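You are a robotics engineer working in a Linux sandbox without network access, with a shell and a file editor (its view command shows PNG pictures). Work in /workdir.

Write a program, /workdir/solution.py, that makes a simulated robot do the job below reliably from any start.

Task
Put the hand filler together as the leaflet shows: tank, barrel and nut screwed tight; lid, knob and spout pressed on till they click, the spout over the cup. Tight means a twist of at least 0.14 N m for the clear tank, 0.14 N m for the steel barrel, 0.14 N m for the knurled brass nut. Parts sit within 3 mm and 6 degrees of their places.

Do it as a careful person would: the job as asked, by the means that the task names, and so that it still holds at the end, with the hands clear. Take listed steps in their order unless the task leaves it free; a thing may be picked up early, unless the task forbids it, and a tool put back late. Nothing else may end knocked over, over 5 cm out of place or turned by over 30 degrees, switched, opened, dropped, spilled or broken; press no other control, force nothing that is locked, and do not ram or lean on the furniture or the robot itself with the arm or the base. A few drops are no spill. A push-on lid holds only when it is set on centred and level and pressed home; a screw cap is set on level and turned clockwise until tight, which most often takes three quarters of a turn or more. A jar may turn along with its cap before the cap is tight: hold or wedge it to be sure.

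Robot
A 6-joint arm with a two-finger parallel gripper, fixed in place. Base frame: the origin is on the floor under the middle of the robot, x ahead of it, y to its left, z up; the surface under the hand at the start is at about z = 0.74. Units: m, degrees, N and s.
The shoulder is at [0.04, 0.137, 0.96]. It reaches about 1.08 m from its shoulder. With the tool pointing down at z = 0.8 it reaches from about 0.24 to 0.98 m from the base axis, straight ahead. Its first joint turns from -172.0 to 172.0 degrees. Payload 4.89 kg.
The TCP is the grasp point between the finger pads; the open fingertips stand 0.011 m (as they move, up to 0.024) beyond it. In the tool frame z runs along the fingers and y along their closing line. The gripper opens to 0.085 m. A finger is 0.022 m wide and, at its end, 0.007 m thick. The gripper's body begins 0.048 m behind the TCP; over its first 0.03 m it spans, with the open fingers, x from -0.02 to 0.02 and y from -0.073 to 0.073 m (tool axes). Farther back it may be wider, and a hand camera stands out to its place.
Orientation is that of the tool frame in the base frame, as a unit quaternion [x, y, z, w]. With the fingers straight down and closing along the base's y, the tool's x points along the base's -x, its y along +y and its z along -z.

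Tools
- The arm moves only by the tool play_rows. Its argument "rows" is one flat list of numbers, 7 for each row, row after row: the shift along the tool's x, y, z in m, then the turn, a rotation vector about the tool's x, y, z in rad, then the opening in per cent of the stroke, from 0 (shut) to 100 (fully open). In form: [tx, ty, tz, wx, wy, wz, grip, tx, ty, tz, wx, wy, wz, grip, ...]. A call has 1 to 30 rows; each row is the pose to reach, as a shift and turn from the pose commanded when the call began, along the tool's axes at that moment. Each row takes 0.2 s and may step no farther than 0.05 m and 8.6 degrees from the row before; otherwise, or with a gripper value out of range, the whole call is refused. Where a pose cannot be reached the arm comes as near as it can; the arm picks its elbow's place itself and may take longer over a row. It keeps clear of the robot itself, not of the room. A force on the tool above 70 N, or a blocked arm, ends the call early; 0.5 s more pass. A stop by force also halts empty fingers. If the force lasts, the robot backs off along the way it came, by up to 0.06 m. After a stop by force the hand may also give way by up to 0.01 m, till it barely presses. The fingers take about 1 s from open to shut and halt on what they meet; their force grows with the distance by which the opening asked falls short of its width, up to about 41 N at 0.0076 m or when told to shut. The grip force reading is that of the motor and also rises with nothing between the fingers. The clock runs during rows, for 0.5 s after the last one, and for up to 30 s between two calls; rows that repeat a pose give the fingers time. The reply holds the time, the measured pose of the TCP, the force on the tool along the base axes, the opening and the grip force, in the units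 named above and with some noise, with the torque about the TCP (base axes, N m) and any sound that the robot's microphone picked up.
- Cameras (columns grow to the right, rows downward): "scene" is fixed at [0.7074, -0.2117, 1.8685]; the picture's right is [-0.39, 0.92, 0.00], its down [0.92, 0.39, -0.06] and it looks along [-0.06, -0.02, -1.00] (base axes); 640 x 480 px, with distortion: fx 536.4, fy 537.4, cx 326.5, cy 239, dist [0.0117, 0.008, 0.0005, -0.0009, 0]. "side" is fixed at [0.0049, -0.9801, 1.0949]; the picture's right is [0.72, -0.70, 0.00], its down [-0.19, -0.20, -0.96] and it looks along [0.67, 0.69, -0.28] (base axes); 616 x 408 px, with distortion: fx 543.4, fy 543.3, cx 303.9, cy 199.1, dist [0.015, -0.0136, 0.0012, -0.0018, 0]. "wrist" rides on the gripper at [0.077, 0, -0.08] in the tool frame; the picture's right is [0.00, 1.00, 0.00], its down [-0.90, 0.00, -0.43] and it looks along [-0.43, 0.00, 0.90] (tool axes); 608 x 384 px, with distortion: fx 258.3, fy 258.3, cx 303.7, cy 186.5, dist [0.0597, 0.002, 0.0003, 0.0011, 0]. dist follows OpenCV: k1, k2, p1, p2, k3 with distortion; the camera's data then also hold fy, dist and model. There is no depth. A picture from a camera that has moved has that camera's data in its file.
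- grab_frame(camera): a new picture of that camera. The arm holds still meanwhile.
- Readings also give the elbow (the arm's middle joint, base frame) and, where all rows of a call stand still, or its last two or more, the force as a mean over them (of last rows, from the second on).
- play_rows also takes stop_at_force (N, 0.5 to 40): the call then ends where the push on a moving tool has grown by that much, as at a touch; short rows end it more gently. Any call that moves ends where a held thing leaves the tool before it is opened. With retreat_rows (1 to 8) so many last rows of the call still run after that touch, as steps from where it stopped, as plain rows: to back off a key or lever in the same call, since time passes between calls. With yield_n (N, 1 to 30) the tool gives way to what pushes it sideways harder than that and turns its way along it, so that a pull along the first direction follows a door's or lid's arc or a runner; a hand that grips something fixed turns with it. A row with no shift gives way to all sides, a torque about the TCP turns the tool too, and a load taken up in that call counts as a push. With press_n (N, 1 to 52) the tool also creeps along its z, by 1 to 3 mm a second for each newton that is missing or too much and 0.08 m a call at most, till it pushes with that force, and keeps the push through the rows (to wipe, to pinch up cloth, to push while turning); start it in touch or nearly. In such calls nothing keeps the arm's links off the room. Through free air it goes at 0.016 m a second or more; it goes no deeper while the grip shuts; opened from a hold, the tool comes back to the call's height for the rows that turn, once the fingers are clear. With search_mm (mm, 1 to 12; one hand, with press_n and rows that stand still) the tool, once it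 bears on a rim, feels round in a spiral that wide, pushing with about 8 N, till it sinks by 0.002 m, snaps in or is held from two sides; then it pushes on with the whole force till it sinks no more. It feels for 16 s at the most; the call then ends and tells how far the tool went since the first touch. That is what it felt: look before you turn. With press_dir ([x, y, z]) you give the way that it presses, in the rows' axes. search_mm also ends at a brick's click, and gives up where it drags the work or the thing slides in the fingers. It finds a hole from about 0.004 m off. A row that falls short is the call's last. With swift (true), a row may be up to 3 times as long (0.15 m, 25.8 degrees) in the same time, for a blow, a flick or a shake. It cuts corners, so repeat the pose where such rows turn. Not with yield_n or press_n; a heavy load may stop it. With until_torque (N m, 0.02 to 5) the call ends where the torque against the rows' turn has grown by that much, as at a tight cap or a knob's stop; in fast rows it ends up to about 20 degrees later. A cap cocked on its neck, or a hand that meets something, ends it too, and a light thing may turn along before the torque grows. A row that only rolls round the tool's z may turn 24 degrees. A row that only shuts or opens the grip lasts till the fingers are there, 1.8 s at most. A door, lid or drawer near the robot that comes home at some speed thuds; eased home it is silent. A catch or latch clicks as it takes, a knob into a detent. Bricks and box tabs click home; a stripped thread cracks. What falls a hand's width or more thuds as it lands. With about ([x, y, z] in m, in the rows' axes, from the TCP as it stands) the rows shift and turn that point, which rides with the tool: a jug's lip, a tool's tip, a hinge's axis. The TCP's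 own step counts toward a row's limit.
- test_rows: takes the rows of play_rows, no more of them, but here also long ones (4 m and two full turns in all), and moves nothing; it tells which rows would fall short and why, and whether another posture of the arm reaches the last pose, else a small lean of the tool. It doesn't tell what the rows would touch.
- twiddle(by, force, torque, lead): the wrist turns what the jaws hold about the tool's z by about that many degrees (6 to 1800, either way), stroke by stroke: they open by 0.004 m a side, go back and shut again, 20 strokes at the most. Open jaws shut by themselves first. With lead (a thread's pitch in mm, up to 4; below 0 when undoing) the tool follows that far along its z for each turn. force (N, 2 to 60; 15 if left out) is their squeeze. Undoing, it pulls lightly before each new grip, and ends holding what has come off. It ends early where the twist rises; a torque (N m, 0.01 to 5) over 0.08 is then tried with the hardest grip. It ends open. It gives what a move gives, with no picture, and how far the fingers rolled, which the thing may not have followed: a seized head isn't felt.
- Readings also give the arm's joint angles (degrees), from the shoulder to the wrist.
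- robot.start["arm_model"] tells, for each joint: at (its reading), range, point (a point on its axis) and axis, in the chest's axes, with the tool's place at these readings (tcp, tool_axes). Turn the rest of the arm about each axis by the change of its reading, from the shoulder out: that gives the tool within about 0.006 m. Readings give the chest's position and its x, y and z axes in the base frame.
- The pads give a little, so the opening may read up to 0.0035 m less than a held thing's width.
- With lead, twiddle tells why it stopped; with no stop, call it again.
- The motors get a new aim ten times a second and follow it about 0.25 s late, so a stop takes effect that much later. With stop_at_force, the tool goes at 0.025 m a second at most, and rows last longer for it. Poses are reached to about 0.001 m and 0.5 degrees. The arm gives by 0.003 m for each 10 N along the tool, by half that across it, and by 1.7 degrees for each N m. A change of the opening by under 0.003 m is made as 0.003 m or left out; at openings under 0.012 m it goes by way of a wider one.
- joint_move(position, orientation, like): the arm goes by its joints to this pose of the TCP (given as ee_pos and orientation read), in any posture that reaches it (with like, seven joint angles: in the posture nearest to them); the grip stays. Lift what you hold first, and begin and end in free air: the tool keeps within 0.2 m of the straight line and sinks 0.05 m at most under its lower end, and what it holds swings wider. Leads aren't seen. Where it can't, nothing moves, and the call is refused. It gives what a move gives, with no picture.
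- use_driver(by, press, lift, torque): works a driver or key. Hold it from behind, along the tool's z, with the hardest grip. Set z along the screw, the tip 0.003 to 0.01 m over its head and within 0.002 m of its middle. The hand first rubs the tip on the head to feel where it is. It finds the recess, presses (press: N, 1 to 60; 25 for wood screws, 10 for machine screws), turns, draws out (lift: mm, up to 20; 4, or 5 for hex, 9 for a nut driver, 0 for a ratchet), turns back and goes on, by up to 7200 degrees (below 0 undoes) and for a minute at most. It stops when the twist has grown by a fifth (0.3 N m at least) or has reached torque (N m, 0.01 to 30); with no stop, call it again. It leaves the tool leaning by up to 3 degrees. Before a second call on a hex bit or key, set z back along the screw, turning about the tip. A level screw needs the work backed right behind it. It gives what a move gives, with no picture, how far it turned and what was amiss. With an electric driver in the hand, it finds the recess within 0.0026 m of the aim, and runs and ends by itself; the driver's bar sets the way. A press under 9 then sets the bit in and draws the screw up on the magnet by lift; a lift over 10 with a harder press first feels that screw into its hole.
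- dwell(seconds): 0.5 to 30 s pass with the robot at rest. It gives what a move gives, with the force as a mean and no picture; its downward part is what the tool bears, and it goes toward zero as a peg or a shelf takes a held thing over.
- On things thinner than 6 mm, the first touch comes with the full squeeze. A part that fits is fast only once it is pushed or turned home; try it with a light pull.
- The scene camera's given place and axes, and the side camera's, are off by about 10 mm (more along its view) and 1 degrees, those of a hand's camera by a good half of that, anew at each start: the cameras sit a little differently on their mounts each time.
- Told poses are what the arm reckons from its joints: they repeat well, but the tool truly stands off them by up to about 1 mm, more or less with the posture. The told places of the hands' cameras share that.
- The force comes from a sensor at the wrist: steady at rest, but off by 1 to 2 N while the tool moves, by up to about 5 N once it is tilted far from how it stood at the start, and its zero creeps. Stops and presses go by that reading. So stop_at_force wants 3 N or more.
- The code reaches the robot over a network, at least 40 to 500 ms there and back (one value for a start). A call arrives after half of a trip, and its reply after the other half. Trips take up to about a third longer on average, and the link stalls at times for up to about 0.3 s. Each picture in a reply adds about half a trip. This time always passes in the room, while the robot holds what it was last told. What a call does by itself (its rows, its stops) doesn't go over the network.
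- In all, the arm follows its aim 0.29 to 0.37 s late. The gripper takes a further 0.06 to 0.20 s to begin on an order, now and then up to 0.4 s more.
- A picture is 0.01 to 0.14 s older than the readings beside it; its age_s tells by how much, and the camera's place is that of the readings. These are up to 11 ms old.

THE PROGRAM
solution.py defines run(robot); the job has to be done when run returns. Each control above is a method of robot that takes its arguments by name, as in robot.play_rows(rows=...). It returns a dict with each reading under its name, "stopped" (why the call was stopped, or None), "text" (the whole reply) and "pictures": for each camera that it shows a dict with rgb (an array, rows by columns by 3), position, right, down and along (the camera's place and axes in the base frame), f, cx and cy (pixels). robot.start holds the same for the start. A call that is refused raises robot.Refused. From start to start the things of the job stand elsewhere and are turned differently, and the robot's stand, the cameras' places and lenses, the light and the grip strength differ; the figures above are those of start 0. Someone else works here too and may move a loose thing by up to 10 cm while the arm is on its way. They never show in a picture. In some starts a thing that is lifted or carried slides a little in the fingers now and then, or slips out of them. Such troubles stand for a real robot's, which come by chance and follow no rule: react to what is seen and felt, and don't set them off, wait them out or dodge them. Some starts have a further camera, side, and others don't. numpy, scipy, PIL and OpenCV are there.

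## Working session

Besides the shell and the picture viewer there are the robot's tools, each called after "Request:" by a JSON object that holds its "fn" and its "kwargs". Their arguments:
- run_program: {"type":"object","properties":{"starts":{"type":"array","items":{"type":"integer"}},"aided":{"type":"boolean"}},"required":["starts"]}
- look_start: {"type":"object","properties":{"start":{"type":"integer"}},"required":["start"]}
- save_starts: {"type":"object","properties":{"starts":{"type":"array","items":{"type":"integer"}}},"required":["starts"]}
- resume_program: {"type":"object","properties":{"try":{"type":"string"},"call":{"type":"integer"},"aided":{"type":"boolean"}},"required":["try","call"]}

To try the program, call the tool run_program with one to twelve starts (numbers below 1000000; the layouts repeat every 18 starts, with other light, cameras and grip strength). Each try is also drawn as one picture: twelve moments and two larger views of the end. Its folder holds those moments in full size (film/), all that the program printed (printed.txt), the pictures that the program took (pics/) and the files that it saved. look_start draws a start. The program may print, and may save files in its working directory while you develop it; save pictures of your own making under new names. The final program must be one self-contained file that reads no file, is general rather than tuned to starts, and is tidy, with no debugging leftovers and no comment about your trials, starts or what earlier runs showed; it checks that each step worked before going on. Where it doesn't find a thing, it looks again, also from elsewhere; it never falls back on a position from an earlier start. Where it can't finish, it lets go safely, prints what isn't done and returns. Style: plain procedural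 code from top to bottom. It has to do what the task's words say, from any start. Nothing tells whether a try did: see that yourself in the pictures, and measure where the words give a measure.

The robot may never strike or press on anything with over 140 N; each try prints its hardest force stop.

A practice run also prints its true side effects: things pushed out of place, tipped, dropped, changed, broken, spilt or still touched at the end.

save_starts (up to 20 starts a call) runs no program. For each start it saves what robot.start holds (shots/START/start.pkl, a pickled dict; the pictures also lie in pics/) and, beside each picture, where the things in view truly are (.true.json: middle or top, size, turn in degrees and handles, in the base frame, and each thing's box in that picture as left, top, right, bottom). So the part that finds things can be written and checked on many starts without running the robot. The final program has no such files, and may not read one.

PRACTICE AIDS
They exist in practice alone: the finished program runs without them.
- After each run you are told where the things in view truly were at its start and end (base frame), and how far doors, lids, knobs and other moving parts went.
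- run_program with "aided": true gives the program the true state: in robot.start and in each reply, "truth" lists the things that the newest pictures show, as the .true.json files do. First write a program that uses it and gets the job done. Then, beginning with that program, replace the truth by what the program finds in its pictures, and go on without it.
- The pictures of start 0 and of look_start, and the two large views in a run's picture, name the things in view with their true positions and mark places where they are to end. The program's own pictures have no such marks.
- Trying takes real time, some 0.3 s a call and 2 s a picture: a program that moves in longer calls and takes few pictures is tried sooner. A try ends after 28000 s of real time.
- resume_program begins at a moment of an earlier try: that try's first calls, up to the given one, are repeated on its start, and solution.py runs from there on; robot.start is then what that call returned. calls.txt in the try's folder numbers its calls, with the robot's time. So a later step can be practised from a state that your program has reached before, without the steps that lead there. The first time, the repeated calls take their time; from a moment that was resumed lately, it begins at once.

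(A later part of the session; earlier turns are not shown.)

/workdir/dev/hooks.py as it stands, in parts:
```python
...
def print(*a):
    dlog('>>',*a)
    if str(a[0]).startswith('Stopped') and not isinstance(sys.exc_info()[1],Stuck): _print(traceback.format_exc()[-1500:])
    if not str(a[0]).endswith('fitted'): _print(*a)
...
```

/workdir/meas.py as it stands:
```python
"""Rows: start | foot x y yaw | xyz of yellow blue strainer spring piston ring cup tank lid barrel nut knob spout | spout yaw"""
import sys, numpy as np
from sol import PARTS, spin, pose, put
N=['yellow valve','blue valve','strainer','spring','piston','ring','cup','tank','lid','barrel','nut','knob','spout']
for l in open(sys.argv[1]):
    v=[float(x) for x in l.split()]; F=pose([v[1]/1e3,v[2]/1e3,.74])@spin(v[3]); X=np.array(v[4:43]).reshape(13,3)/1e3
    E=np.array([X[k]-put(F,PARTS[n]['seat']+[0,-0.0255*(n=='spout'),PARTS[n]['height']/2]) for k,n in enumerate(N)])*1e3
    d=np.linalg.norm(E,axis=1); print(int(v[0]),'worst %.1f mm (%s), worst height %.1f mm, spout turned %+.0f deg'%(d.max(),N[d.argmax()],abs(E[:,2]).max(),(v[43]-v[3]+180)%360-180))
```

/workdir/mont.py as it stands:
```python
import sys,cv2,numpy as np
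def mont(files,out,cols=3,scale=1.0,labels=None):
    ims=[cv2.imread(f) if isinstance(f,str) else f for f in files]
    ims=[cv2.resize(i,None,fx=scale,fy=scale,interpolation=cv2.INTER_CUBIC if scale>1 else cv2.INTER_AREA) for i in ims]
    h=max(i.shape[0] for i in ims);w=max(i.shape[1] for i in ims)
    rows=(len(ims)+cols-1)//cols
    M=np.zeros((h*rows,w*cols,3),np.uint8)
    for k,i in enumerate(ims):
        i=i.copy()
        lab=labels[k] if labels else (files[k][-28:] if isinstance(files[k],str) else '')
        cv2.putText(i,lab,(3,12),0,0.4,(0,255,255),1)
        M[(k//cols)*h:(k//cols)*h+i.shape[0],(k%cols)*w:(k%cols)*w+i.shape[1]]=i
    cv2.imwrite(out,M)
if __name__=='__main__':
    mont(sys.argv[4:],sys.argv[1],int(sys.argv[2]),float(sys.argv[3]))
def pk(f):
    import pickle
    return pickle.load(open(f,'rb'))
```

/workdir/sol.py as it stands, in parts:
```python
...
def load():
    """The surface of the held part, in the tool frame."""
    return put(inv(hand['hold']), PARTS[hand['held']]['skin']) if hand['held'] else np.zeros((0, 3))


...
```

View /workdir/v/a.png

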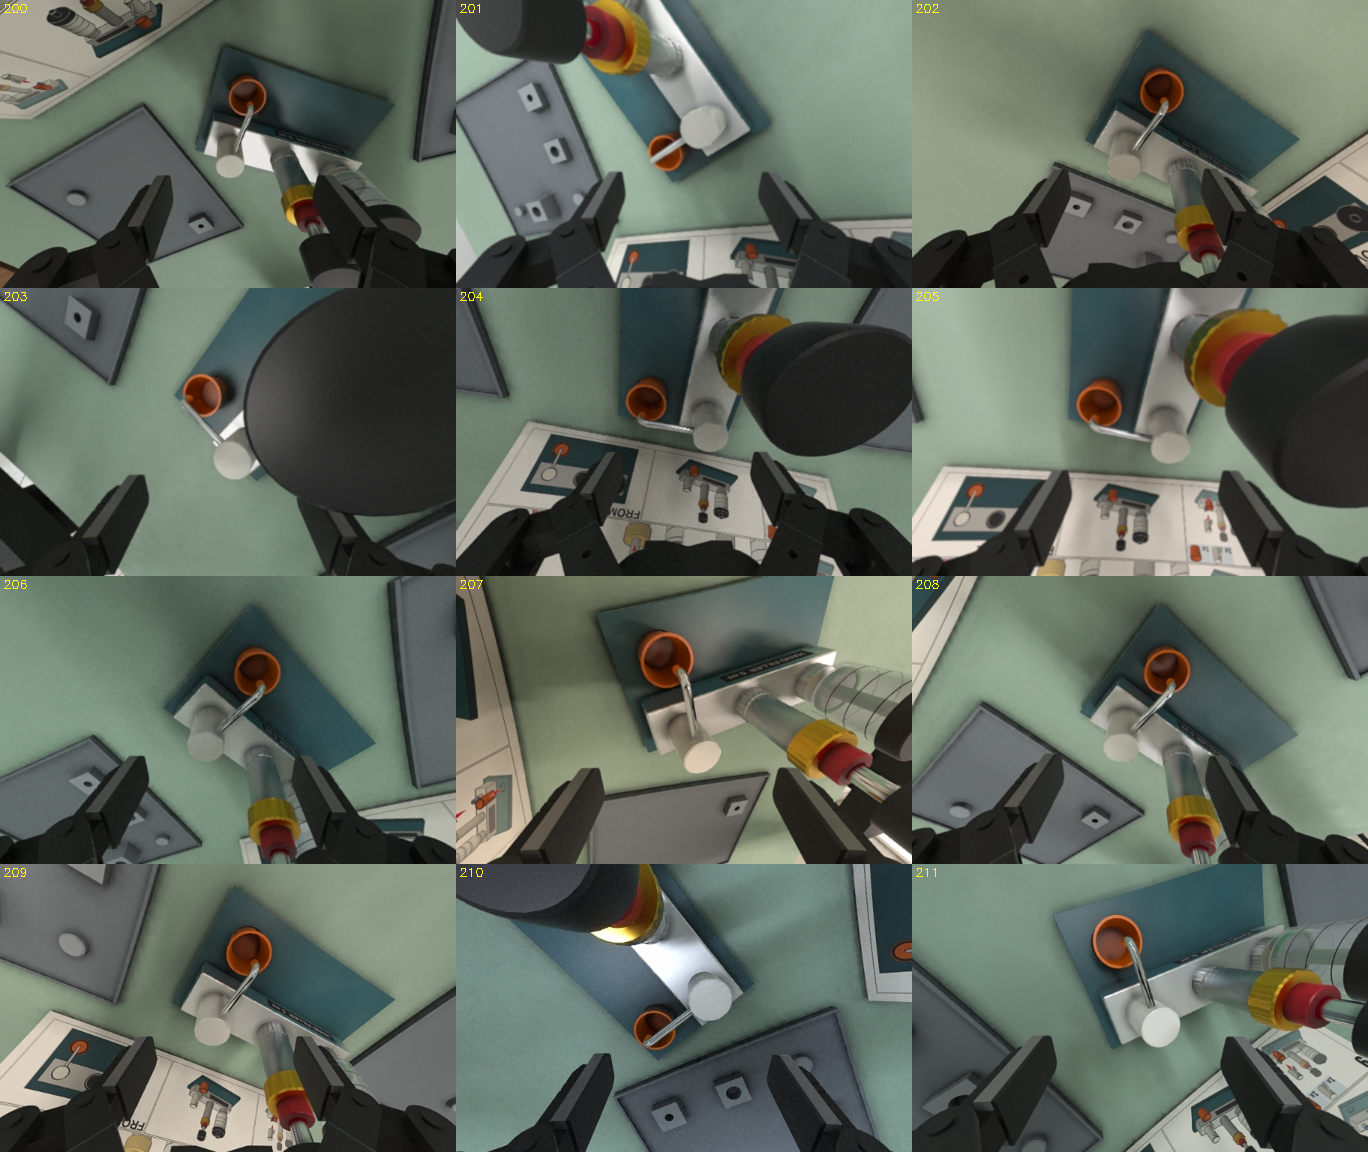

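Request:
{"fn": "run_program", "kwargs": {"starts": [212,213,214,215,216,217,230,231,232,233,234,235], "aided": false}}

```text
start 212: the program ran to its end; ended at 1453 s after 490 calls; force stops 0; side effects: none; picture: runs/033_start212/film.png
truly, at the start (base frame, m): filler foot middle [0.726, -0.275, 0.766], turned 179.0 degrees; yellow valve middle [0.608, -0.025, 0.755], turned 173.0 degrees; blue valve middle [0.617, -0.478, 0.753], turned 89.0 degrees; green strainer middle [0.792, -0.013, 0.776], turned -67.0 degrees; brass spring middle [0.783, -0.67, 0.761], turned -69.0 degrees; piston middle [0.827, -0.567, 0.789], turned -89.0 degrees; red stop ring middle [0.722, -0.518, 0.752], turned 178.0 degrees; orange drip cup middle [0.683, 0.041, 0.764], turned -119.0 degrees; clear tank middle [0.779, 0.1, 0.772], turned 66.0 degrees; black tank lid middle [0.701, 0.128, 0.759], turned 138.0 degrees; steel barrel middle [0.832, -0.456, 0.762], turned 82.0 degrees; knurled brass nut middle [0.657, -0.571, 0.754], turned -89.0 degrees; black palm knob middle [0.52, -0.425, 0.751], turned -133.0 degrees; white spout middle [0.693, -0.666, 0.756], turned -176.0 degrees; filler parts board middle [0.722, 0.045, 0.749], turned -108.0 degrees
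truly, at the end (base frame, m): filler foot middle [0.726, -0.275, 0.766], turned 179.0 degrees; yellow valve middle [0.797, -0.304, 0.792], turned 146.0 degrees; blue valve middle [0.653, -0.301, 0.792], turned -5.0 degrees; green strainer middle [0.797, -0.303, 0.836], turned -83.0 degrees; brass spring middle [0.725, -0.302, 0.811], turned -33.0 degrees; piston middle [0.725, -0.303, 0.867], turned -77.0 degrees; red stop ring middle [0.725, -0.303, 0.871], turned -106.0 degrees; orange drip cup middle [0.655, -0.239, 0.765], turned -155.0 degrees; clear tank middle [0.797, -0.304, 0.825], turned -126.0 degrees; black tank lid middle [0.797, -0.304, 0.873], turned 107.0 degrees; steel barrel middle [0.725, -0.303, 0.821], turned -164.0 degrees; knurled brass nut middle [0.725, -0.303, 0.857], turned 121.0 degrees; black palm knob middle [0.725, -0.303, 0.907], turned -109.0 degrees; white spout middle [0.654, -0.276, 0.805], turned 178.0 degrees; filler parts board middle [0.722, 0.045, 0.749], turned -108.0 degrees; filler fittings board middle [0.742, -0.569, 0.755], turned -89.0 degrees
blue valve: fitted
yellow valve: the fingers did not close on the yellow valve as they should
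yellow valve: fitted
barrel: fitted
tank: fitted
spring: fitted
strainer: fitted
piston: fitted
lid: fitted
nut: fitted
ring: fitted
knob: fitted
cup: fitted
spout: fitted
The hand filler is together.

start 213: the program ran to its end; ended at 1293 s after 423 calls; force stops 0; side effects: none; picture: runs/033_start213/film.png
truly, at the start (base frame, m): filler foot middle [0.636, -0.224, 0.766], turned -143.0 degrees; yellow valve middle [0.374, -0.045, 0.749], turned -129.0 degrees; blue valve middle [0.512, -0.613, 0.755], turned 156.0 degrees; green strainer middle [0.72, 0.077, 0.776], turned 100.0 degrees; brass spring middle [0.69, -0.524, 0.761], turned -23.0 degrees; piston middle [0.728, -0.519, 0.789], turned -95.0 degrees; red stop ring middle [0.571, -0.673, 0.746], turned 93.0 degrees; orange drip cup middle [0.628, -0.046, 0.758], turned -179.0 degrees; clear tank middle [0.737, 0.215, 0.773], turned -85.0 degrees; black tank lid middle [0.635, 0.143, 0.759], turned 18.0 degrees; steel barrel middle [0.696, -0.471, 0.762], turned -9.0 degrees; knurled brass nut middle [0.342, -0.429, 0.748], turned -9.0 degrees; black palm knob middle [0.535, -0.473, 0.757], turned -69.0 degrees; white spout middle [0.656, -0.613, 0.756], turned -155.0 degrees; filler parts board middle [0.642, 0.113, 0.749], turned -90.0 degrees; hand filler leaflet middle [0.908, -0.22, 0.873], turned -90.0 degrees
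truly, at the end (base frame, m): filler foot middle [0.635, -0.223, 0.766], turned -143.0 degrees; yellow valve middle [0.709, -0.202, 0.792], turned -113.0 degrees; blue valve middle [0.596, -0.29, 0.792], turned -179.0 degrees; green strainer middle [0.709, -0.201, 0.836], turned 65.0 degrees; brass spring middle [0.652, -0.245, 0.811], turned -42.0 degrees; piston middle [0.653, -0.245, 0.867], turned -89.0 degrees; red stop ring middle [0.652, -0.246, 0.871], turned 121.0 degrees; orange drip cup middle [0.558, -0.24, 0.765], turned 158.0 degrees; clear tank middle [0.71, -0.202, 0.825], turned -39.0 degrees; black tank lid middle [0.71, -0.202, 0.873], turned -3.0 degrees; steel barrel middle [0.653, -0.246, 0.821], turned -72.0 degrees; knurled brass nut middle [0.653, -0.246, 0.857], turned -168.0 degrees; black palm knob middle [0.653, -0.245, 0.907], turned -82.0 degrees; white spout middle [0.58, -0.269, 0.805], turned -144.0 degrees; filler fittings board middle [0.643, -0.511, 0.755], turned -95.0 degrees; hand filler leaflet middle [0.908, -0.22, 0.873], turned -90.0 degrees
blue valve: fitted
yellow valve: fitted
barrel: the barrel left the fingers
barrel: fitted
tank: fitted
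spring: fitted
strainer: fitted
piston: fitted
lid: fitted
nut: fitted
ring: fitted
knob: fitted
cup: fitted
spout: fitted
The hand filler is together.

start 214: the program ran to its end; ended at 1281 s after 432 calls; force stops 0; side effects: none; picture: runs/033_start214/film.png
truly, at the start (base frame, m): filler foot middle [0.404, 0.583, 0.766], turned -95.0 degrees; yellow valve middle [0.047, 0.463, 0.755], turned 154.0 degrees; blue valve middle [0.667, 0.426, 0.749], turned -39.0 degrees; green strainer middle [0.119, 0.682, 0.776], turned 96.0 degrees; brass spring middle [0.588, 0.524, 0.761], turned 166.0 degrees; piston middle [0.675, 0.668, 0.789], turned 0.0 degrees; red stop ring middle [0.65, 0.63, 0.752], turned -71.0 degrees; orange drip cup middle [0.172, 0.593, 0.764], turned 79.0 degrees; clear tank middle [-0.028, 0.654, 0.772], turned -21.0 degrees; black tank lid middle [0.001, 0.529, 0.759], turned 67.0 degrees; steel barrel middle [0.762, 0.551, 0.762], turned -138.0 degrees; knurled brass nut middle [0.646, 0.508, 0.754], turned -123.0 degrees; black palm knob middle [0.528, 0.493, 0.751], turned 105.0 degrees; white spout middle [0.755, 0.642, 0.768], turned 0.0 degrees; filler parts board middle [0.079, 0.596, 0.749], turned 4.0 degrees
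truly, at the end (base frame, m): filler foot middle [0.405, 0.584, 0.766], turned -95.0 degrees; yellow valve middle [0.439, 0.653, 0.792], turned 134.0 degrees; blue valve middle [0.426, 0.509, 0.792], turned -85.0 degrees; green strainer middle [0.439, 0.653, 0.836], turned 78.0 degrees; brass spring middle [0.433, 0.582, 0.811], turned 111.0 degrees; piston middle [0.433, 0.581, 0.867], turned 4.0 degrees; red stop ring middle [0.432, 0.581, 0.871], turned -72.0 degrees; orange drip cup middle [0.364, 0.515, 0.765], turned 55.0 degrees; clear tank middle [0.439, 0.653, 0.825], turned 35.0 degrees; black tank lid middle [0.439, 0.653, 0.873], turned 45.0 degrees; steel barrel middle [0.432, 0.581, 0.821], turned -143.0 degrees; knurled brass nut middle [0.432, 0.581, 0.857], turned 84.0 degrees; black palm knob middle [0.433, 0.581, 0.907], turned 146.0 degrees; white spout middle [0.4, 0.511, 0.805], turned -94.0 degrees; filler parts board middle [0.079, 0.596, 0.749], turned 4.0 degrees; hand filler leaflet middle [0.384, 0.869, 0.873], turned -3.0 degrees
blue valve: fitted
yellow valve: fitted
barrel: fitted
tank: fitted
spring: fitted
strainer: fitted
piston: fitted
lid: fitted
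nut: fitted
ring: fitted
knob: fitted
cup: fitted
spout: fitted
The hand filler is together.

start 215: the program ran to its end; ended at 1320 s after 447 calls; force stops 0; side effects: none; picture: runs/033_start215/film.png
truly, at the start (base frame, m): filler foot middle [0.664, -0.302, 0.766], turned 21.0 degrees; yellow valve middle [0.577, -0.032, 0.755], turned 159.0 degrees; blue valve middle [0.563, -0.555, 0.755], turned 37.0 degrees; green strainer middle [0.741, -0.106, 0.776], turned -128.0 degrees; brass spring middle [0.73, -0.724, 0.754], turned -178.0 degrees; piston middle [0.768, -0.625, 0.789], turned -90.0 degrees; red stop ring middle [0.842, -0.632, 0.746], turned 88.0 degrees; orange drip cup middle [0.655, -0.079, 0.764], turned -178.0 degrees; clear tank middle [0.713, 0.031, 0.772], turned -113.0 degrees; black tank lid middle [0.62, 0.033, 0.759], turned 12.0 degrees; steel barrel middle [0.73, -0.469, 0.755], turned 80.0 degrees; knurled brass nut middle [0.488, -0.524, 0.748], turned -6.0 degrees; black palm knob middle [0.422, -0.639, 0.751], turned 53.0 degrees; white spout middle [0.798, -0.499, 0.755], turned 75.0 degrees
truly, at the end (base frame, m): filler foot middle [0.664, -0.302, 0.766], turned 21.0 degrees; yellow valve middle [0.587, -0.302, 0.792], turned 134.0 degrees; blue valve middle [0.722, -0.25, 0.792], turned -1.0 degrees; green strainer middle [0.587, -0.301, 0.836], turned -145.0 degrees; brass spring middle [0.653, -0.276, 0.811], turned -141.0 degrees; piston middle [0.654, -0.276, 0.867], turned -82.0 degrees; red stop ring middle [0.654, -0.276, 0.871], turned 68.0 degrees; orange drip cup middle [0.743, -0.307, 0.765], turned 149.0 degrees; clear tank middle [0.587, -0.302, 0.825], turned 135.0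 degrees; black tank lid middle [0.587, -0.302, 0.873], turned -11.0 degrees; steel barrel middle [0.654, -0.276, 0.821], turned 155.0 degrees; knurled brass nut middle [0.654, -0.276, 0.857], turned -158.0 degrees; black palm knob middle [0.654, -0.276, 0.907], turned 94.0 degrees; white spout middle [0.73, -0.274, 0.805], turned 20.0 degrees; hand filler leaflet middle [0.963, -0.292, 0.873], turned -85.0 degrees; filler parts board middle [0.681, -0.016, 0.749], turned -84.0 degrees
blue valve: fitted
yellow valve: fitted
barrel: fitted
tank: fitted
spring: fitted
strainer: fitted
piston: fitted
lid: fitted
nut: fitted
ring: fitted
knob: fitted
cup: fitted
spout: fitted
The hand filler is together.

start 216: the program ran to its end; ended at 1306 s after 418 calls; force stops 0; side effects: none; picture: runs/033_start216/film.png
truly, at the start (base frame, m): filler foot middle [0.623, -0.283, 0.766], turned 134.0 degrees; yellow valve middle [0.535, 0.077, 0.749], turned 103.0 degrees; blue valve middle [0.597, -0.68, 0.755], turned 59.0 degrees; green strainer middle [0.771, -0.007, 0.776], turned -118.0 degrees; brass spring middle [0.835, -0.656, 0.765], turned 125.0 degrees; piston middle [0.782, -0.611, 0.789], turned -89.0 degrees; red stop ring middle [0.724, -0.499, 0.752], turned 24.0 degrees; orange drip cup middle [0.65, -0.05, 0.764], turned -21.0 degrees; clear tank middle [0.801, 0.116, 0.772], turned 137.0 degrees; black tank lid middle [0.652, 0.054, 0.759], turned -176.0 degrees; steel barrel middle [0.77, -0.575, 0.762], turned -69.0 degrees; knurled brass nut middle [0.499, -0.505, 0.748], turned 86.0 degrees; black palm knob middle [0.531, -0.721, 0.751], turned 30.0 degrees; white spout middle [0.687, -0.693, 0.756], turned -30.0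 degrees; filler parts board middle [0.696, 0.026, 0.749], turned -93.0 degrees; hand filler leaflet middle [0.956, -0.27, 0.873], turned -90.0 degrees
truly, at the end (base frame, m): filler foot middle [0.623, -0.283, 0.766], turned 134.0 degrees; yellow valve middle [0.653, -0.355, 0.792], turned 65.0 degrees; blue valve middle [0.553, -0.251, 0.792], turned 71.0 degrees; green strainer middle [0.653, -0.354, 0.836], turned -135.0 degrees; brass spring middle [0.603, -0.303, 0.811], turned 112.0 degrees; piston middle [0.604, -0.303, 0.867], turned -82.0 degrees; red stop ring middle [0.603, -0.303, 0.871], turned 64.0 degrees; orange drip cup middle [0.598, -0.208, 0.765], turned -53.0 degrees; clear tank middle [0.653, -0.354, 0.825], turned -88.0 degrees; black tank lid middle [0.653, -0.354, 0.873], turned 143.0 degrees; steel barrel middle [0.603, -0.303, 0.821], turned 92.0 degrees; knurled brass nut middle [0.603, -0.303, 0.857], turned -60.0 degrees; black palm knob middle [0.604, -0.303, 0.907], turned 12.0 degrees; white spout middle [0.57, -0.232, 0.805], turned 137.0 degrees; filler parts board middle [0.696, 0.026, 0.749], turned -93.0 degrees; hand filler leaflet middle [0.956, -0.27, 0.873], turned -90.0 degrees
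blue valve: fitted
yellow valve: fitted
barrel: fitted
tank: fitted
spring: fitted
strainer: fitted
piston: fitted
lid: fitted
nut: fitted
ring: fitted
knob: fitted
cup: fitted
spout: fitted
The hand filler is together.

start 217: the program ran to its end; ended at 1455 s after 523 calls; force stops 1, the hardest at 92 N; side effects: none; picture: runs/033_start217/film.png
truly, at the start (base frame, m): filler foot middle [0.305, 0.541, 0.766], turned 73.0 degrees; yellow valve middle [0.073, 0.425, 0.749], turned 112.0 degrees; blue valve middle [0.579, 0.424, 0.749], turned 87.0 degrees; green strainer middle [0.073, 0.684, 0.776], turned -42.0 degrees; brass spring middle [0.632, 0.577, 0.761], turned -126.0 degrees; piston middle [0.625, 0.668, 0.789], turned 0.0 degrees; red stop ring middle [0.512, 0.536, 0.752], turned 89.0 degrees; orange drip cup middle [0.104, 0.582, 0.764], turned -122.0 degrees; clear tank middle [-0.011, 0.768, 0.766], turned -92.0 degrees; black tank lid middle [0.015, 0.555, 0.759], turned 74.0 degrees; steel barrel middle [0.691, 0.697, 0.762], turned 169.0 degrees; knurled brass nut middle [0.648, 0.499, 0.754], turned 136.0 degrees; black palm knob middle [0.681, 0.371, 0.751], turned -110.0 degrees; white spout middle [0.747, 0.795, 0.75], turned 54.0 degrees
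truly, at the end (base frame, m): filler foot middle [0.305, 0.541, 0.766], turned 73.0 degrees; yellow valve middle [0.258, 0.48, 0.792], turned -77.0 degrees; blue valve middle [0.3, 0.617, 0.792], turned 54.0 degrees; green strainer middle [0.257, 0.481, 0.836], turned -40.0 degrees; brass spring middle [0.278, 0.549, 0.811], turned -106.0 degrees; piston middle [0.279, 0.548, 0.867], turned 13.0 degrees; red stop ring middle [0.279, 0.549, 0.871], turned 140.0 degrees; orange drip cup middle [0.358, 0.599, 0.765], turned -117.0 degrees; clear tank middle [0.258, 0.48, 0.825], turned -123.0 degrees; black tank lid middle [0.258, 0.48, 0.873], turned 53.0 degrees; steel barrel middle [0.278, 0.549, 0.821], turned -135.0 degrees; knurled brass nut middle [0.278, 0.549, 0.857], turned -15.0 degrees; black palm knob middle [0.279, 0.548, 0.907], turned -74.0 degrees; white spout middle [0.324, 0.61, 0.805], turned 73.0 degrees; hand filler leaflet middle [0.266, 0.856, 0.873], turned -1.0 degrees; filler fittings board middle [0.625, 0.583, 0.755], turned 0.0 degrees
blue valve: fitted
yellow valve: the fingers did not close on the yellow valve as they should
yellow valve: the arm did not get there: stopped in row 9: the force on the tool passed its limit at 92 N (the readings are from after the stop); the commanded pose is now the measured one
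yellow valve: the yellow valve left the fingers
yellow valve: the yellow valve left the fingers
yellow valve: fitted
barrel: the barrel left the fingers
barrel: fitted
tank: fitted
spring: fitted
strainer: fitted
piston: fitted
lid: fitted
nut: fitted
ring: fitted
knob: fitted
cup: fitted
spout: fitted
The hand filler is together.

start 230: the program ran to its end; ended at 1344 s after 448 calls; force stops 0; side effects: none; picture: runs/033_start230/film.png
truly, at the start (base frame, m): filler foot middle [0.726, -0.274, 0.766], turned 179.0 degrees; yellow valve middle [0.608, -0.025, 0.755], turned 173.0 degrees; blue valve middle [0.617, -0.478, 0.753], turned 89.0 degrees; green strainer middle [0.792, -0.012, 0.776], turned -67.0 degrees; brass spring middle [0.783, -0.67, 0.761], turned -69.0 degrees; piston middle [0.827, -0.567, 0.789], turned -89.0 degrees; red stop ring middle [0.722, -0.518, 0.752], turned 178.0 degrees; orange drip cup middle [0.683, 0.041, 0.764], turned -119.0 degrees; clear tank middle [0.779, 0.101, 0.772], turned 66.0 degrees; black tank lid middle [0.701, 0.129, 0.759], turned 138.0 degrees; steel barrel middle [0.832, -0.455, 0.762], turned 82.0 degrees; knurled brass nut middle [0.657, -0.571, 0.754], turned -89.0 degrees; black palm knob middle [0.52, -0.425, 0.751], turned -133.0 degrees; white spout middle [0.693, -0.665, 0.756], turned -176.0 degrees; filler fittings board middle [0.742, -0.569, 0.755], turned -89.0 degrees; filler parts board middle [0.722, 0.045, 0.749], turned -108.0 degrees
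truly, at the end (base frame, m): filler foot middle [0.726, -0.274, 0.766], turned 179.0 degrees; yellow valve middle [0.798, -0.303, 0.792], turned 71.0 degrees; blue valve middle [0.654, -0.301, 0.792], turned -27.0 degrees; green strainer middle [0.797, -0.304, 0.836], turned -87.0 degrees; brass spring middle [0.725, -0.302, 0.811], turned -87.0 degrees; piston middle [0.726, -0.302, 0.867], turned -85.0 degrees; red stop ring middle [0.726, -0.302, 0.871], turned -107.0 degrees; orange drip cup middle [0.655, -0.239, 0.765], turned -161.0 degrees; clear tank middle [0.797, -0.304, 0.825], turned 159.0 degrees; black tank lid middle [0.797, -0.304, 0.873], turned 110.0 degrees; steel barrel middle [0.725, -0.302, 0.821], turned -162.0 degrees; knurled brass nut middle [0.725, -0.302, 0.857], turned 114.0 degrees; black palm knob middle [0.726, -0.302, 0.907], turned -105.0 degrees; white spout middle [0.654, -0.275, 0.805], turned 178.0 degrees; filler parts board middle [0.722, 0.045, 0.749], turned -108.0 degrees; filler fittings board middle [0.742, -0.569, 0.755], turned -89.0 degrees
blue valve: fitted
yellow valve: fitted
barrel: fitted
tank: fitted
spring: fitted
strainer: fitted
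piston: fitted
lid: fitted
nut: fitted
ring: fitted
knob: fitted
cup: fitted
spout: fitted
The hand filler is together.

start 231: the program ran to its end; ended at 1217 s after 406 calls; force stops 0; side effects: none; picture: runs/033_start231/film.png
truly, at the start (base frame, m): filler foot middle [0.636, -0.224, 0.766], turned -143.0 degrees; yellow valve middle [0.374, -0.045, 0.749], turned -129.0 degrees; blue valve middle [0.512, -0.613, 0.755], turned 156.0 degrees; green strainer middle [0.72, 0.077, 0.776], turned 100.0 degrees; brass spring middle [0.69, -0.524, 0.761], turned -23.0 degrees; piston middle [0.728, -0.519, 0.789], turned -95.0 degrees; red stop ring middle [0.571, -0.673, 0.746], turned 93.0 degrees; orange drip cup middle [0.628, -0.046, 0.758], turned -179.0 degrees; clear tank middle [0.737, 0.215, 0.773], turned -85.0 degrees; black tank lid middle [0.635, 0.143, 0.759], turned 18.0 degrees; steel barrel middle [0.696, -0.471, 0.762], turned -9.0 degrees; knurled brass nut middle [0.342, -0.429, 0.748], turned -9.0 degrees; black palm knob middle [0.535, -0.473, 0.757], turned -69.0 degrees; white spout middle [0.656, -0.613, 0.756], turned -155.0 degrees; filler fittings board middle [0.643, -0.511, 0.755], turned -95.0 degrees
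truly, at the end (base frame, m): filler foot middle [0.635, -0.223, 0.766], turned -143.0 degrees; yellow valve middle [0.71, -0.201, 0.792], turned -122.0 degrees; blue valve middle [0.595, -0.29, 0.792], turned -179.0 degrees; green strainer middle [0.709, -0.201, 0.836], turned 66.0 degrees; brass spring middle [0.652, -0.246, 0.811], turned -54.0 degrees; piston middle [0.653, -0.246, 0.867], turned -95.0 degrees; red stop ring middle [0.653, -0.246, 0.871], turned 121.0 degrees; orange drip cup middle [0.557, -0.241, 0.765], turned 158.0 degrees; clear tank middle [0.71, -0.202, 0.825], turned -44.0 degrees; black tank lid middle [0.71, -0.202, 0.873], turned -5.0 degrees; steel barrel middle [0.653, -0.246, 0.821], turned -64.0 degrees; knurled brass nut middle [0.653, -0.246, 0.857], turned -157.0 degrees; black palm knob middle [0.653, -0.246, 0.907], turned -84.0 degrees; white spout middle [0.58, -0.269, 0.805], turned -143.0 degrees; filler fittings board middle [0.643, -0.511, 0.755], turned -95.0 degrees; hand filler leaflet middle [0.908, -0.22, 0.873], turned -90.0 degrees
blue valve: fitted
yellow valve: fitted
barrel: fitted
tank: fitted
spring: fitted
strainer: fitted
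piston: fitted
lid: fitted
nut: fitted
ring: fitted
knob: fitted
cup: fitted
spout: fitted
The hand filler is together.

start 232: the program ran to its end; ended at 1212 s after 381 calls; force stops 0; side effects: none; picture: runs/033_start232/film.png
truly, at the start (base frame, m): filler foot middle [0.404, 0.583, 0.766], turned -95.0 degrees; yellow valve middle [0.047, 0.463, 0.755], turned 154.0 degrees; blue valve middle [0.667, 0.426, 0.749], turned -39.0 degrees; green strainer middle [0.119, 0.682, 0.776], turned 96.0 degrees; brass spring middle [0.588, 0.524, 0.761], turned 166.0 degrees; piston middle [0.675, 0.668, 0.789], turned 0.0 degrees; red stop ring middle [0.65, 0.63, 0.752], turned -71.0 degrees; orange drip cup middle [0.172, 0.593, 0.764], turned 79.0 degrees; clear tank middle [-0.028, 0.654, 0.772], turned -21.0 degrees; black tank lid middle [0.001, 0.529, 0.759], turned 67.0 degrees; steel barrel middle [0.762, 0.551, 0.762], turned -138.0 degrees; knurled brass nut middle [0.646, 0.508, 0.754], turned -123.0 degrees; black palm knob middle [0.528, 0.493, 0.751], turned 105.0 degrees; white spout middle [0.755, 0.642, 0.768], turned 0.0 degrees; filler parts board middle [0.079, 0.596, 0.749], turned 4.0 degrees
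truly, at the end (base frame, m): filler foot middle [0.404, 0.584, 0.766], turned -95.0 degrees; yellow valve middle [0.439, 0.653, 0.792], turned 133.0 degrees; blue valve middle [0.426, 0.509, 0.792], turned -93.0 degrees; green strainer middle [0.438, 0.653, 0.836], turned 80.0 degrees; brass spring middle [0.432, 0.581, 0.811], turned 150.0 degrees; piston middle [0.432, 0.581, 0.867], turned -9.0 degrees; red stop ring middle [0.432, 0.581, 0.871], turned -74.0 degrees; orange drip cup middle [0.364, 0.515, 0.765], turned 49.0 degrees; clear tank middle [0.439, 0.653, 0.825], turned 27.0 degrees; black tank lid middle [0.439, 0.653, 0.873], turned 39.0 degrees; steel barrel middle [0.432, 0.581, 0.821], turned -150.0 degrees; knurled brass nut middle [0.432, 0.581, 0.857], turned 57.0 degrees; black palm knob middle [0.432, 0.581, 0.907], turned 141.0 degrees; white spout middle [0.4, 0.512, 0.805], turned -97.0 degrees; filler fittings board middle [0.675, 0.583, 0.755], turned 0.0 degrees; filler parts board middle [0.079, 0.596, 0.749], turned 4.0 degrees
blue valve: fitted
yellow valve: fitted
barrel: fitted
tank: fitted
spring: fitted
strainer: fitted
piston: fitted
lid: fitted
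nut: fitted
ring: fitted
knob: fitted
cup: fitted
spout: fitted
The hand filler is together.

start 233: the program ran to its end; ended at 1264 s after 453 calls; force stops 0; side effects: none; picture: runs/033_start233/film.png
truly, at the start (base frame, m): filler foot middle [0.664, -0.302, 0.766], turned 21.0 degrees; yellow valve middle [0.577, -0.032, 0.755], turned 159.0 degrees; blue valve middle [0.563, -0.555, 0.755], turned 37.0 degrees; green strainer middle [0.741, -0.106, 0.776], turned -128.0 degrees; brass spring middle [0.73, -0.724, 0.754], turned -178.0 degrees; piston middle [0.768, -0.625, 0.789], turned -90.0 degrees; red stop ring middle [0.842, -0.632, 0.746], turned 88.0 degrees; orange drip cup middle [0.655, -0.079, 0.764], turned -178.0 degrees; clear tank middle [0.713, 0.031, 0.772], turned -113.0 degrees; black tank lid middle [0.62, 0.033, 0.759], turned 12.0 degrees; steel barrel middle [0.73, -0.469, 0.755], turned 80.0 degrees; knurled brass nut middle [0.488, -0.524, 0.748], turned -6.0 degrees; black palm knob middle [0.422, -0.639, 0.751], turned 53.0 degrees; white spout middle [0.798, -0.499, 0.755], turned 75.0 degrees
truly, at the end (base frame, m): filler foot middle [0.664, -0.302, 0.766], turned 21.0 degrees; yellow valve middle [0.587, -0.301, 0.792], turned 139.0 degrees; blue valve middle [0.722, -0.249, 0.792], turned -7.0 degrees; green strainer middle [0.586, -0.301, 0.836], turned -144.0 degrees; brass spring middle [0.654, -0.276, 0.811], turned -151.0 degrees; piston middle [0.654, -0.276, 0.867], turned -79.0 degrees; red stop ring middle [0.654, -0.275, 0.871], turned 64.0 degrees; orange drip cup middle [0.743, -0.308, 0.765], turned 150.0 degrees; clear tank middle [0.587, -0.302, 0.825], turned 137.0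 degrees; black tank lid middle [0.587, -0.302, 0.873], turned -11.0 degrees; steel barrel middle [0.654, -0.276, 0.821], turned 160.0 degrees; knurled brass nut middle [0.654, -0.276, 0.857], turned -158.0 degrees; black palm knob middle [0.654, -0.276, 0.907], turned 96.0 degrees; white spout middle [0.73, -0.273, 0.805], turned 21.0 degrees; hand filler leaflet middle [0.963, -0.292, 0.873], turned -85.0 degrees; filler fittings board middle [0.683, -0.625, 0.755], turned -90.0 degrees
blue valve: fitted
yellow valve: fitted
barrel: fitted
tank: fitted
spring: fitted
strainer: fitted
piston: fitted
lid: fitted
nut: fitted
ring: fitted
knob: the knob is not where it was
knob: fitted
cup: fitted
spout: fitted
The hand filler is together.

start 234: the program ran to its end; ended at 1196 s after 409 calls; force stops 0; side effects: none; picture: runs/033_start234/film.png
truly, at the start (base frame, m): filler foot middle [0.623, -0.283, 0.766], turned 134.0 degrees; yellow valve middle [0.535, 0.077, 0.749], turned 102.0 degrees; blue valve middle [0.597, -0.68, 0.755], turned 59.0 degrees; green strainer middle [0.771, -0.008, 0.776], turned -118.0 degrees; brass spring middle [0.835, -0.657, 0.765], turned 125.0 degrees; piston middle [0.782, -0.612, 0.789], turned -89.0 degrees; red stop ring middle [0.724, -0.499, 0.752], turned 24.0 degrees; orange drip cup middle [0.65, -0.051, 0.764], turned -21.0 degrees; clear tank middle [0.801, 0.115, 0.772], turned 137.0 degrees; black tank lid middle [0.652, 0.054, 0.759], turned -176.0 degrees; steel barrel middle [0.77, -0.575, 0.762], turned -69.0 degrees; knurled brass nut middle [0.498, -0.506, 0.748], turned 86.0 degrees; black palm knob middle [0.531, -0.721, 0.751], turned 30.0 degrees; white spout middle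 [0.687, -0.693, 0.756], turned -31.0 degrees
truly, at the end (base frame, m): filler foot middle [0.623, -0.283, 0.766], turned 134.0 degrees; yellow valve middle [0.654, -0.355, 0.792], turned 60.0 degrees; blue valve middle [0.553, -0.251, 0.792], turned 78.0 degrees; green strainer middle [0.652, -0.354, 0.836], turned -156.0 degrees; brass spring middle [0.603, -0.304, 0.811], turned 114.0 degrees; piston middle [0.603, -0.303, 0.867], turned -89.0 degrees; red stop ring middle [0.603, -0.303, 0.871], turned 77.0 degrees; orange drip cup middle [0.597, -0.208, 0.765], turned -49.0 degrees; clear tank middle [0.653, -0.355, 0.825], turned -76.0 degrees; black tank lid middle [0.653, -0.355, 0.873], turned 142.0 degrees; steel barrel middle [0.603, -0.303, 0.821], turned 100.0 degrees; knurled brass nut middle [0.603, -0.303, 0.857], turned -80.0 degrees; black palm knob middle [0.603, -0.303, 0.907], turned 11.0 degrees; white spout middle [0.57, -0.233, 0.805], turned 136.0 degrees; filler parts board middle [0.696, 0.026, 0.749], turned -93.0 degrees; hand filler leaflet middle [0.956, -0.27, 0.873], turned -90.0 degrees
blue valve: fitted
yellow valve: fitted
barrel: fitted
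tank: fitted
spring: fitted
strainer: fitted
piston: fitted
lid: fitted
nut: fitted
ring: fitted
knob: fitted
cup: fitted
spout: fitted
The hand filler is together.

start 235: the program ran to its end; ended at 1293 s after 449 calls; force stops 0; side effects: none; picture: runs/033_start235/film.png
truly, at the start (base frame, m): filler foot middle [0.305, 0.541, 0.766], turned 73.0 degrees; yellow valve middle [0.073, 0.425, 0.749], turned 112.0 degrees; blue valve middle [0.579, 0.424, 0.749], turned 87.0 degrees; green strainer middle [0.073, 0.684, 0.776], turned -42.0 degrees; brass spring middle [0.632, 0.577, 0.761], turned -126.0 degrees; piston middle [0.625, 0.668, 0.789], turned 0.0 degrees; red stop ring middle [0.512, 0.536, 0.752], turned 88.0 degrees; orange drip cup middle [0.104, 0.582, 0.764], turned -122.0 degrees; clear tank middle [-0.011, 0.768, 0.766], turned -92.0 degrees; black tank lid middle [0.015, 0.555, 0.759], turned 74.0 degrees; steel barrel middle [0.691, 0.696, 0.762], turned 169.0 degrees; knurled brass nut middle [0.648, 0.499, 0.754], turned 135.0 degrees; black palm knob middle [0.681, 0.371, 0.751], turned -110.0 degrees; white spout middle [0.748, 0.795, 0.75], turned 54.0 degrees; filler fittings board middle [0.625, 0.583, 0.755], turned 0.0 degrees
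truly, at the end (base frame, m): filler foot middle [0.306, 0.541, 0.766], turned 73.0 degrees; yellow valve middle [0.258, 0.48, 0.792], turned 85.0 degrees; blue valve middle [0.3, 0.617, 0.792], turned 49.0 degrees; green strainer middle [0.257, 0.479, 0.836], turned -59.0 degrees; brass spring middle [0.279, 0.549, 0.811], turned -121.0 degrees; piston middle [0.279, 0.548, 0.867], turned 17.0 degrees; red stop ring middle [0.279, 0.548, 0.871], turned 143.0 degrees; orange drip cup middle [0.36, 0.6, 0.765], turned -125.0 degrees; clear tank middle [0.258, 0.48, 0.825], turned 10.0 degrees; black tank lid middle [0.258, 0.48, 0.873], turned 55.0 degrees; steel barrel middle [0.279, 0.549, 0.821], turned -131.0 degrees; knurled brass nut middle [0.279, 0.549, 0.857], turned -166.0 degrees; black palm knob middle [0.279, 0.548, 0.907], turned -68.0 degrees; white spout middle [0.324, 0.609, 0.805], turned 71.0 degrees; filler fittings board middle [0.625, 0.583, 0.755], turned 0.0 degrees; hand filler leaflet middle [0.266, 0.856, 0.873], turned -1.0 degrees
blue valve: fitted
yellow valve: fitted
barrel: fitted
tank: fitted
spring: fitted
strainer: fitted
piston: the piston left the fingers
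piston: fitted
lid: fitted
nut: fitted
ring: fitted
knob: fitted
cup: fitted
spout: the spout left the fingers
spout: the spout left the fingers
spout: fitted
The hand filler is together.
```

```bash
cd /workdir; cat > m033.txt <<'E'
212 726 -275 179 797 -304 792 653 -301 792 797 -303 836 725 -302 811 725 -303 867 725 -303 871 655 -239 765 797 -304 825 797 -304 873 725 -303 821 725 -303 857 725 -303 907 654 -276 805 178
213 635 -223 -143 709 -202 792 596 -290 792 709 -201 836 652 -245 811 653 -245 867 652 -246 871 558 -240 765 710 -202 825 710 -202 873 653 -246 821 653 -246 857 653 -245 907 580 -269 805 -144
214 405 584 -95 439 653 792 426 509 792 439 653 836 433 582 811 433 581 867 432 581 871 364 515 765 439 653 825 439 653 873 432 581 821 432 581 857 433 581 907 400 511 805 -94
215 664 -302 21 587 -302 792 722 -250 792 587 -301 836 653 -276 811 654 -276 867 654 -276 871 743 -307 765 587 -302 825 587 -302 873 654 -276 821 654 -276 857 654 -276 907 730 -274 805 20
216 623 -283 134 653 -355 792 553 -251 792 653 -354 836 603 -303 811 604 -303 867 603 -303 871 598 -208 765 653 -354 825 653 -354 873 603 -303 821 603 -303 857 604 -303 907 570 -232 805 137
217 305 541 73 258 480 792 300 617 792 257 481 836 278 549 811 279 548 867 279 549 871 358 599 765 258 480 825 258 480 873 278 549 821 278 549 857 279 548 907 324 610 805 73
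230 726 -274 179 798 -303 792 654 -301 792 797 -304 836 725 -302 811 726 -302 867 726 -302 871 655 -239 765 797 -304 825 797 -304 873 725 -302 821 725 -302 857 726 -302 907 654 -275 805 178
231 635 -223 -143 710 -201 792 595 -290 792 709 -201 836 652 -246 811 653 -246 867 653 -246 871 557 -241 765 710 -202 825 710 -202 873 653 -246 821 653 -246 857 653 -246 907 580 -269 805 -143
232 404 584 -95 439 653 792 426 509 792 438 653 836 432 581 811 432 581 867 432 581 871 364 515 765 439 653 825 439 653 873 432 581 821 432 581 857 432 581 907 400 512 805 -97
233 664 -302 21 587 -301 792 722 -249 792 586 -301 836 654 -276 811 654 -276 867 654 -275 871 743 -308 765 587 -302 825 587 -302 873 654 -276 821 654 -276 857 654 -276 907 730 -273 805 21
234 623 -283 134 654 -355 792 553 -251 792 652 -354 836 603 -304 811 603 -303 867 603 -303 871 597 -208 765 653 -355 825 653 -355 873 603 -303 821 603 -303 857 603 -303 907 570 -233 805 136
235 306 541 73 258 480 792 300 617 792 257 479 836 279 549 811 279 548 867 279 548 871 360 600 765 258 480 825 258 480 873 279 549 821 279 549 857 279 548 907 324 609 805 71
E
python meas.py m033.txt
awk '$1>=42 && $1<=110{printf "%s:%s%s ", $1, $2, ($4=="grab_frame"?"G":"")}' runs/033_start217/calls.txt; echo; ls runs/033_start217/pics | grep wrist.png | sed -n 18,36p | tr '\n' ' '
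```

```text
212 worst 1.4 mm (strainer), worst height 0.5 mm, spout turned -1 deg
213 worst 2.1 mm (blue valve), worst height 0.5 mm, spout turned -1 deg
214 worst 1.7 mm (spout), worst height 0.5 mm, spout turned +1 deg
215 worst 1.0 mm (cup), worst height 0.5 mm, spout turned -1 deg
216 worst 1.6 mm (spout), worst height 0.5 mm, spout turned +3 deg
217 worst 1.4 mm (knob), worst height 0.5 mm, spout turned +0 deg
230 worst 1.0 mm (tank), worst height 0.5 mm, spout turned -1 deg
231 worst 1.8 mm (cup), worst height 0.5 mm, spout turned +0 deg
232 worst 1.0 mm (tank), worst height 0.5 mm, spout turned -2 deg
233 worst 1.4 mm (blue valve), worst height 0.5 mm, spout turned +0 deg
234 worst 1.6 mm (spring), worst height 0.5 mm, spout turned +2 deg
235 worst 1.8 mm (strainer), worst height 0.5 mm, spout turned -2 deg
42:99.7 43:102.1 44:103.3 45:105.3 46:109.7 47:109.7G 48:113.2 49:113.3G 50:118.1 51:118.2G 52:123.4 53:123.5G 54:128.8 55:128.9G 56:130.5 57:132.4 58:133.8 59:135.5 60:137.2 61:138.6 62:138.7G 63:143.9 64:144.0G 65:148.8 66:148.9G 67:154.2 68:154.3G 69:161.0 70:161.1G 71:162.4 72:164.5 73:166.0 74:168.1 75:170.3 76:174.1 77:176.2 78:178.2 79:178.3G 80:183.5 81:183.6G 82:188.0 83:188.2G 84:193.4 85:193.5G 86:200.4 87:200.5G 88:202.0 89:204.1 90:205.6 91:207.7 92:213.2 93:214.5 94:216.5 95:217.9 96:219.6 97:221.2 98:221.3G 99:226.5 100:226.6G 101:232.5 102:236.0 103:236.1G 104:237.6 105:239.5 106:241.2 107:243.3 108:247.0 109:250.6 110:252.5 
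044_wrist.png 052_wrist.png 060_wrist.png 062_wrist.png 065_wrist.png 067_wrist.png 070_wrist.png 078_wrist.png 080_wrist.png 083_wrist.png 085_wrist.png 088_wrist.png 098_wrist.png 101_wrist.png 103_wrist.png 106_wrist.png 108_wrist.png 121_wrist.png 123_wrist.png 
```

```bash
cd /workdir; ls runs/033_start217/pics | grep wrist.png | sed -n 1,34p | tr '\n' ' '; echo; grep -n grab runs/033_start217/calls.txt | sed -n 1,32p | awk '{printf "%s ", $1}' | sed 's/:[0-9]*//g'; python - <<'E'
import glob,cv2,json,numpy as np
from mont import mont
fs=sorted(glob.glob('runs/033_start217/pics/*wrist.png'))[18:30]
for f in fs: print(f[-14:],np.round(json.load(open(f[:-3]+'json'))['position'],3))
mont([cv2.resize(cv2.imread(f),None,fx=0.8,fy=0.8) for f in fs],'v/a.png',3,labels=[f[-13:-10] for f in fs])
E
```

```text
000_wrist.png 002_wrist.png 005_wrist.png 007_wrist.png 010_wrist.png 012_wrist.png 014_wrist.png 017_wrist.png 019_wrist.png 021_wrist.png 024_wrist.png 028_wrist.png 030_wrist.png 033_wrist.png 035_wrist.png 038_wrist.png 041_wrist.png 044_wrist.png 052_wrist.png 060_wrist.png 062_wrist.png 065_wrist.png 067_wrist.png 070_wrist.png 078_wrist.png 080_wrist.png 083_wrist.png 085_wrist.png 088_wrist.png 098_wrist.png 101_wrist.png 103_wrist.png 106_wrist.png 108_wrist.png 
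2 4 6 8 10 12 14 16 18 20 23 25 27 29 31 33 35 41 47 49 51 53 55 62 64 66 68 70 79 81 83 85 /052_wrist.png [0.258 0.552 0.923]
/060_wrist.png [0.381 0.588 0.941]
/062_wrist.png [0.334 0.714 0.932]
/065_wrist.png [0.149 0.466 0.897]
/067_wrist.png [0.071 0.338 0.897]
/070_wrist.png [0.074 0.348 0.897]
/078_wrist.png [0.07  0.339 0.898]
/080_wrist.png [0.149 0.466 0.898]
/083_wrist.png [0.091 0.441 0.894]
/085_wrist.png [0.028 0.305 0.894]
/088_wrist.png [-0.109  0.305  0.798]
/098_wrist.png [0.362 0.286 0.894]
```

View /workdir/v/a.png

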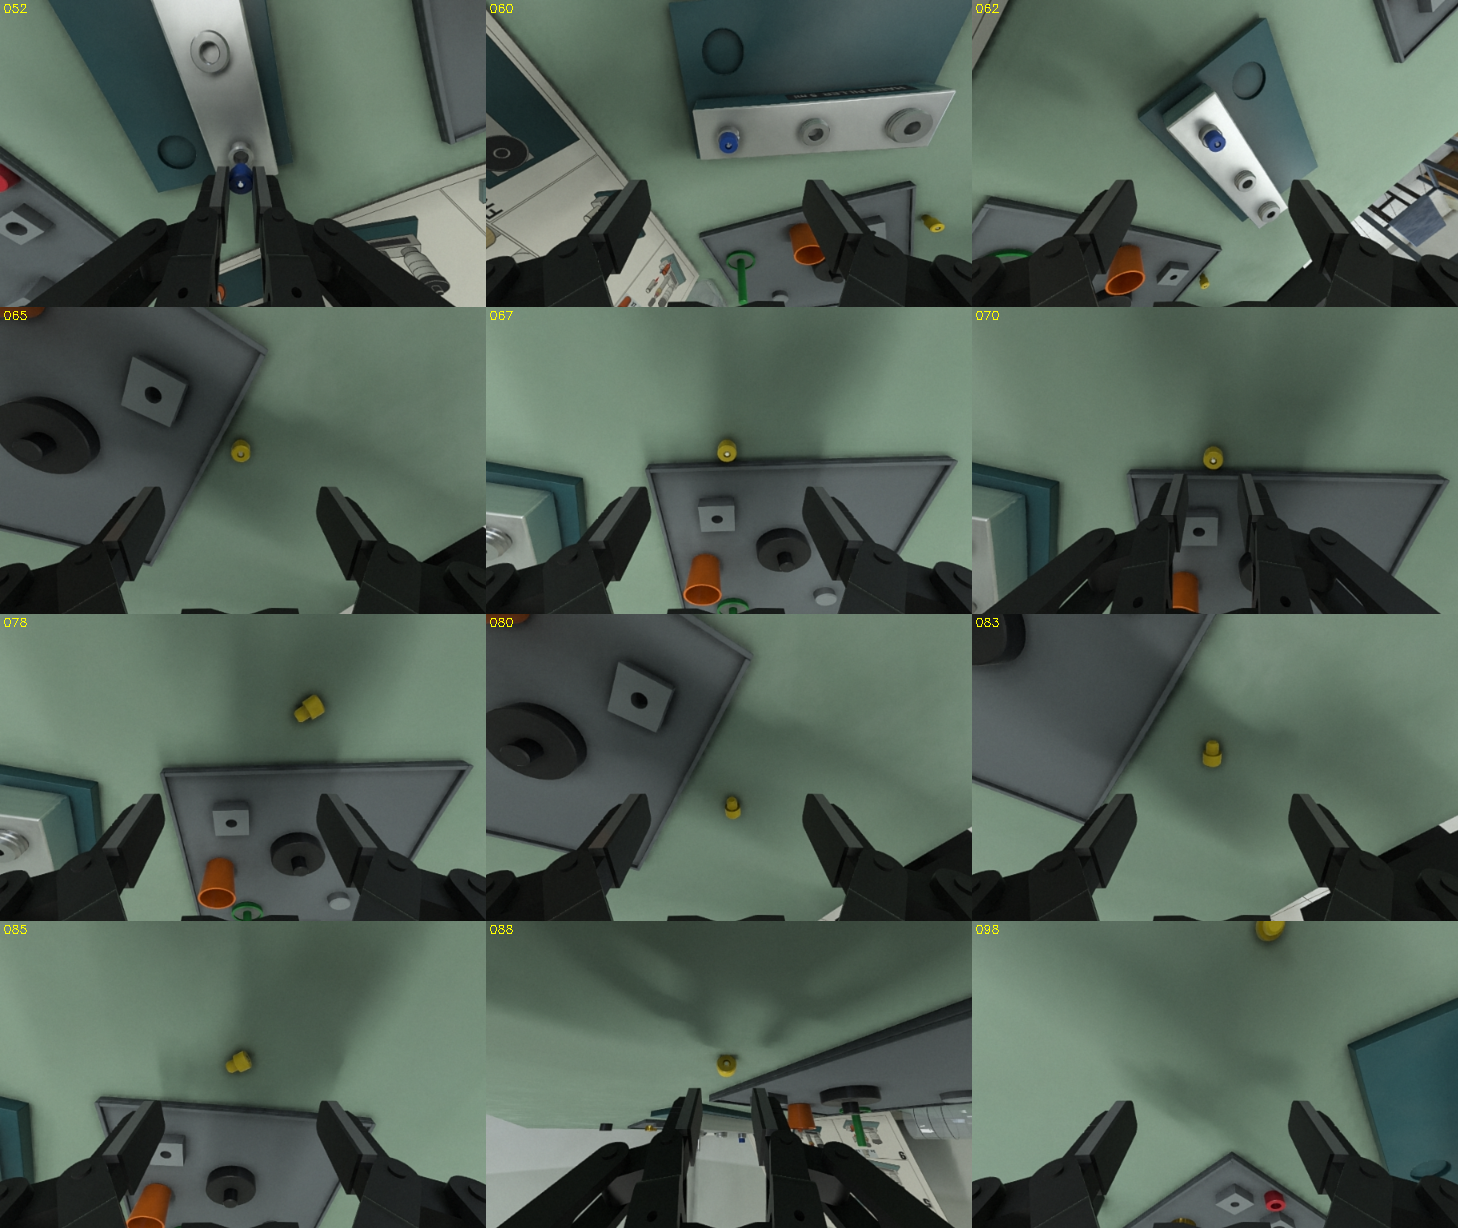

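```bash
cd /workdir; cat > solution.py <<'E'
def run(robot):
    s = robot.start
    print(s['text'][:900])
    print([(t['name'], t['centre'], t.get('tilt')) for t in s.get('truth') or [] if 'valve' in t['name'] or 'board' in t['name']])
E
```

```text
(no output)
```

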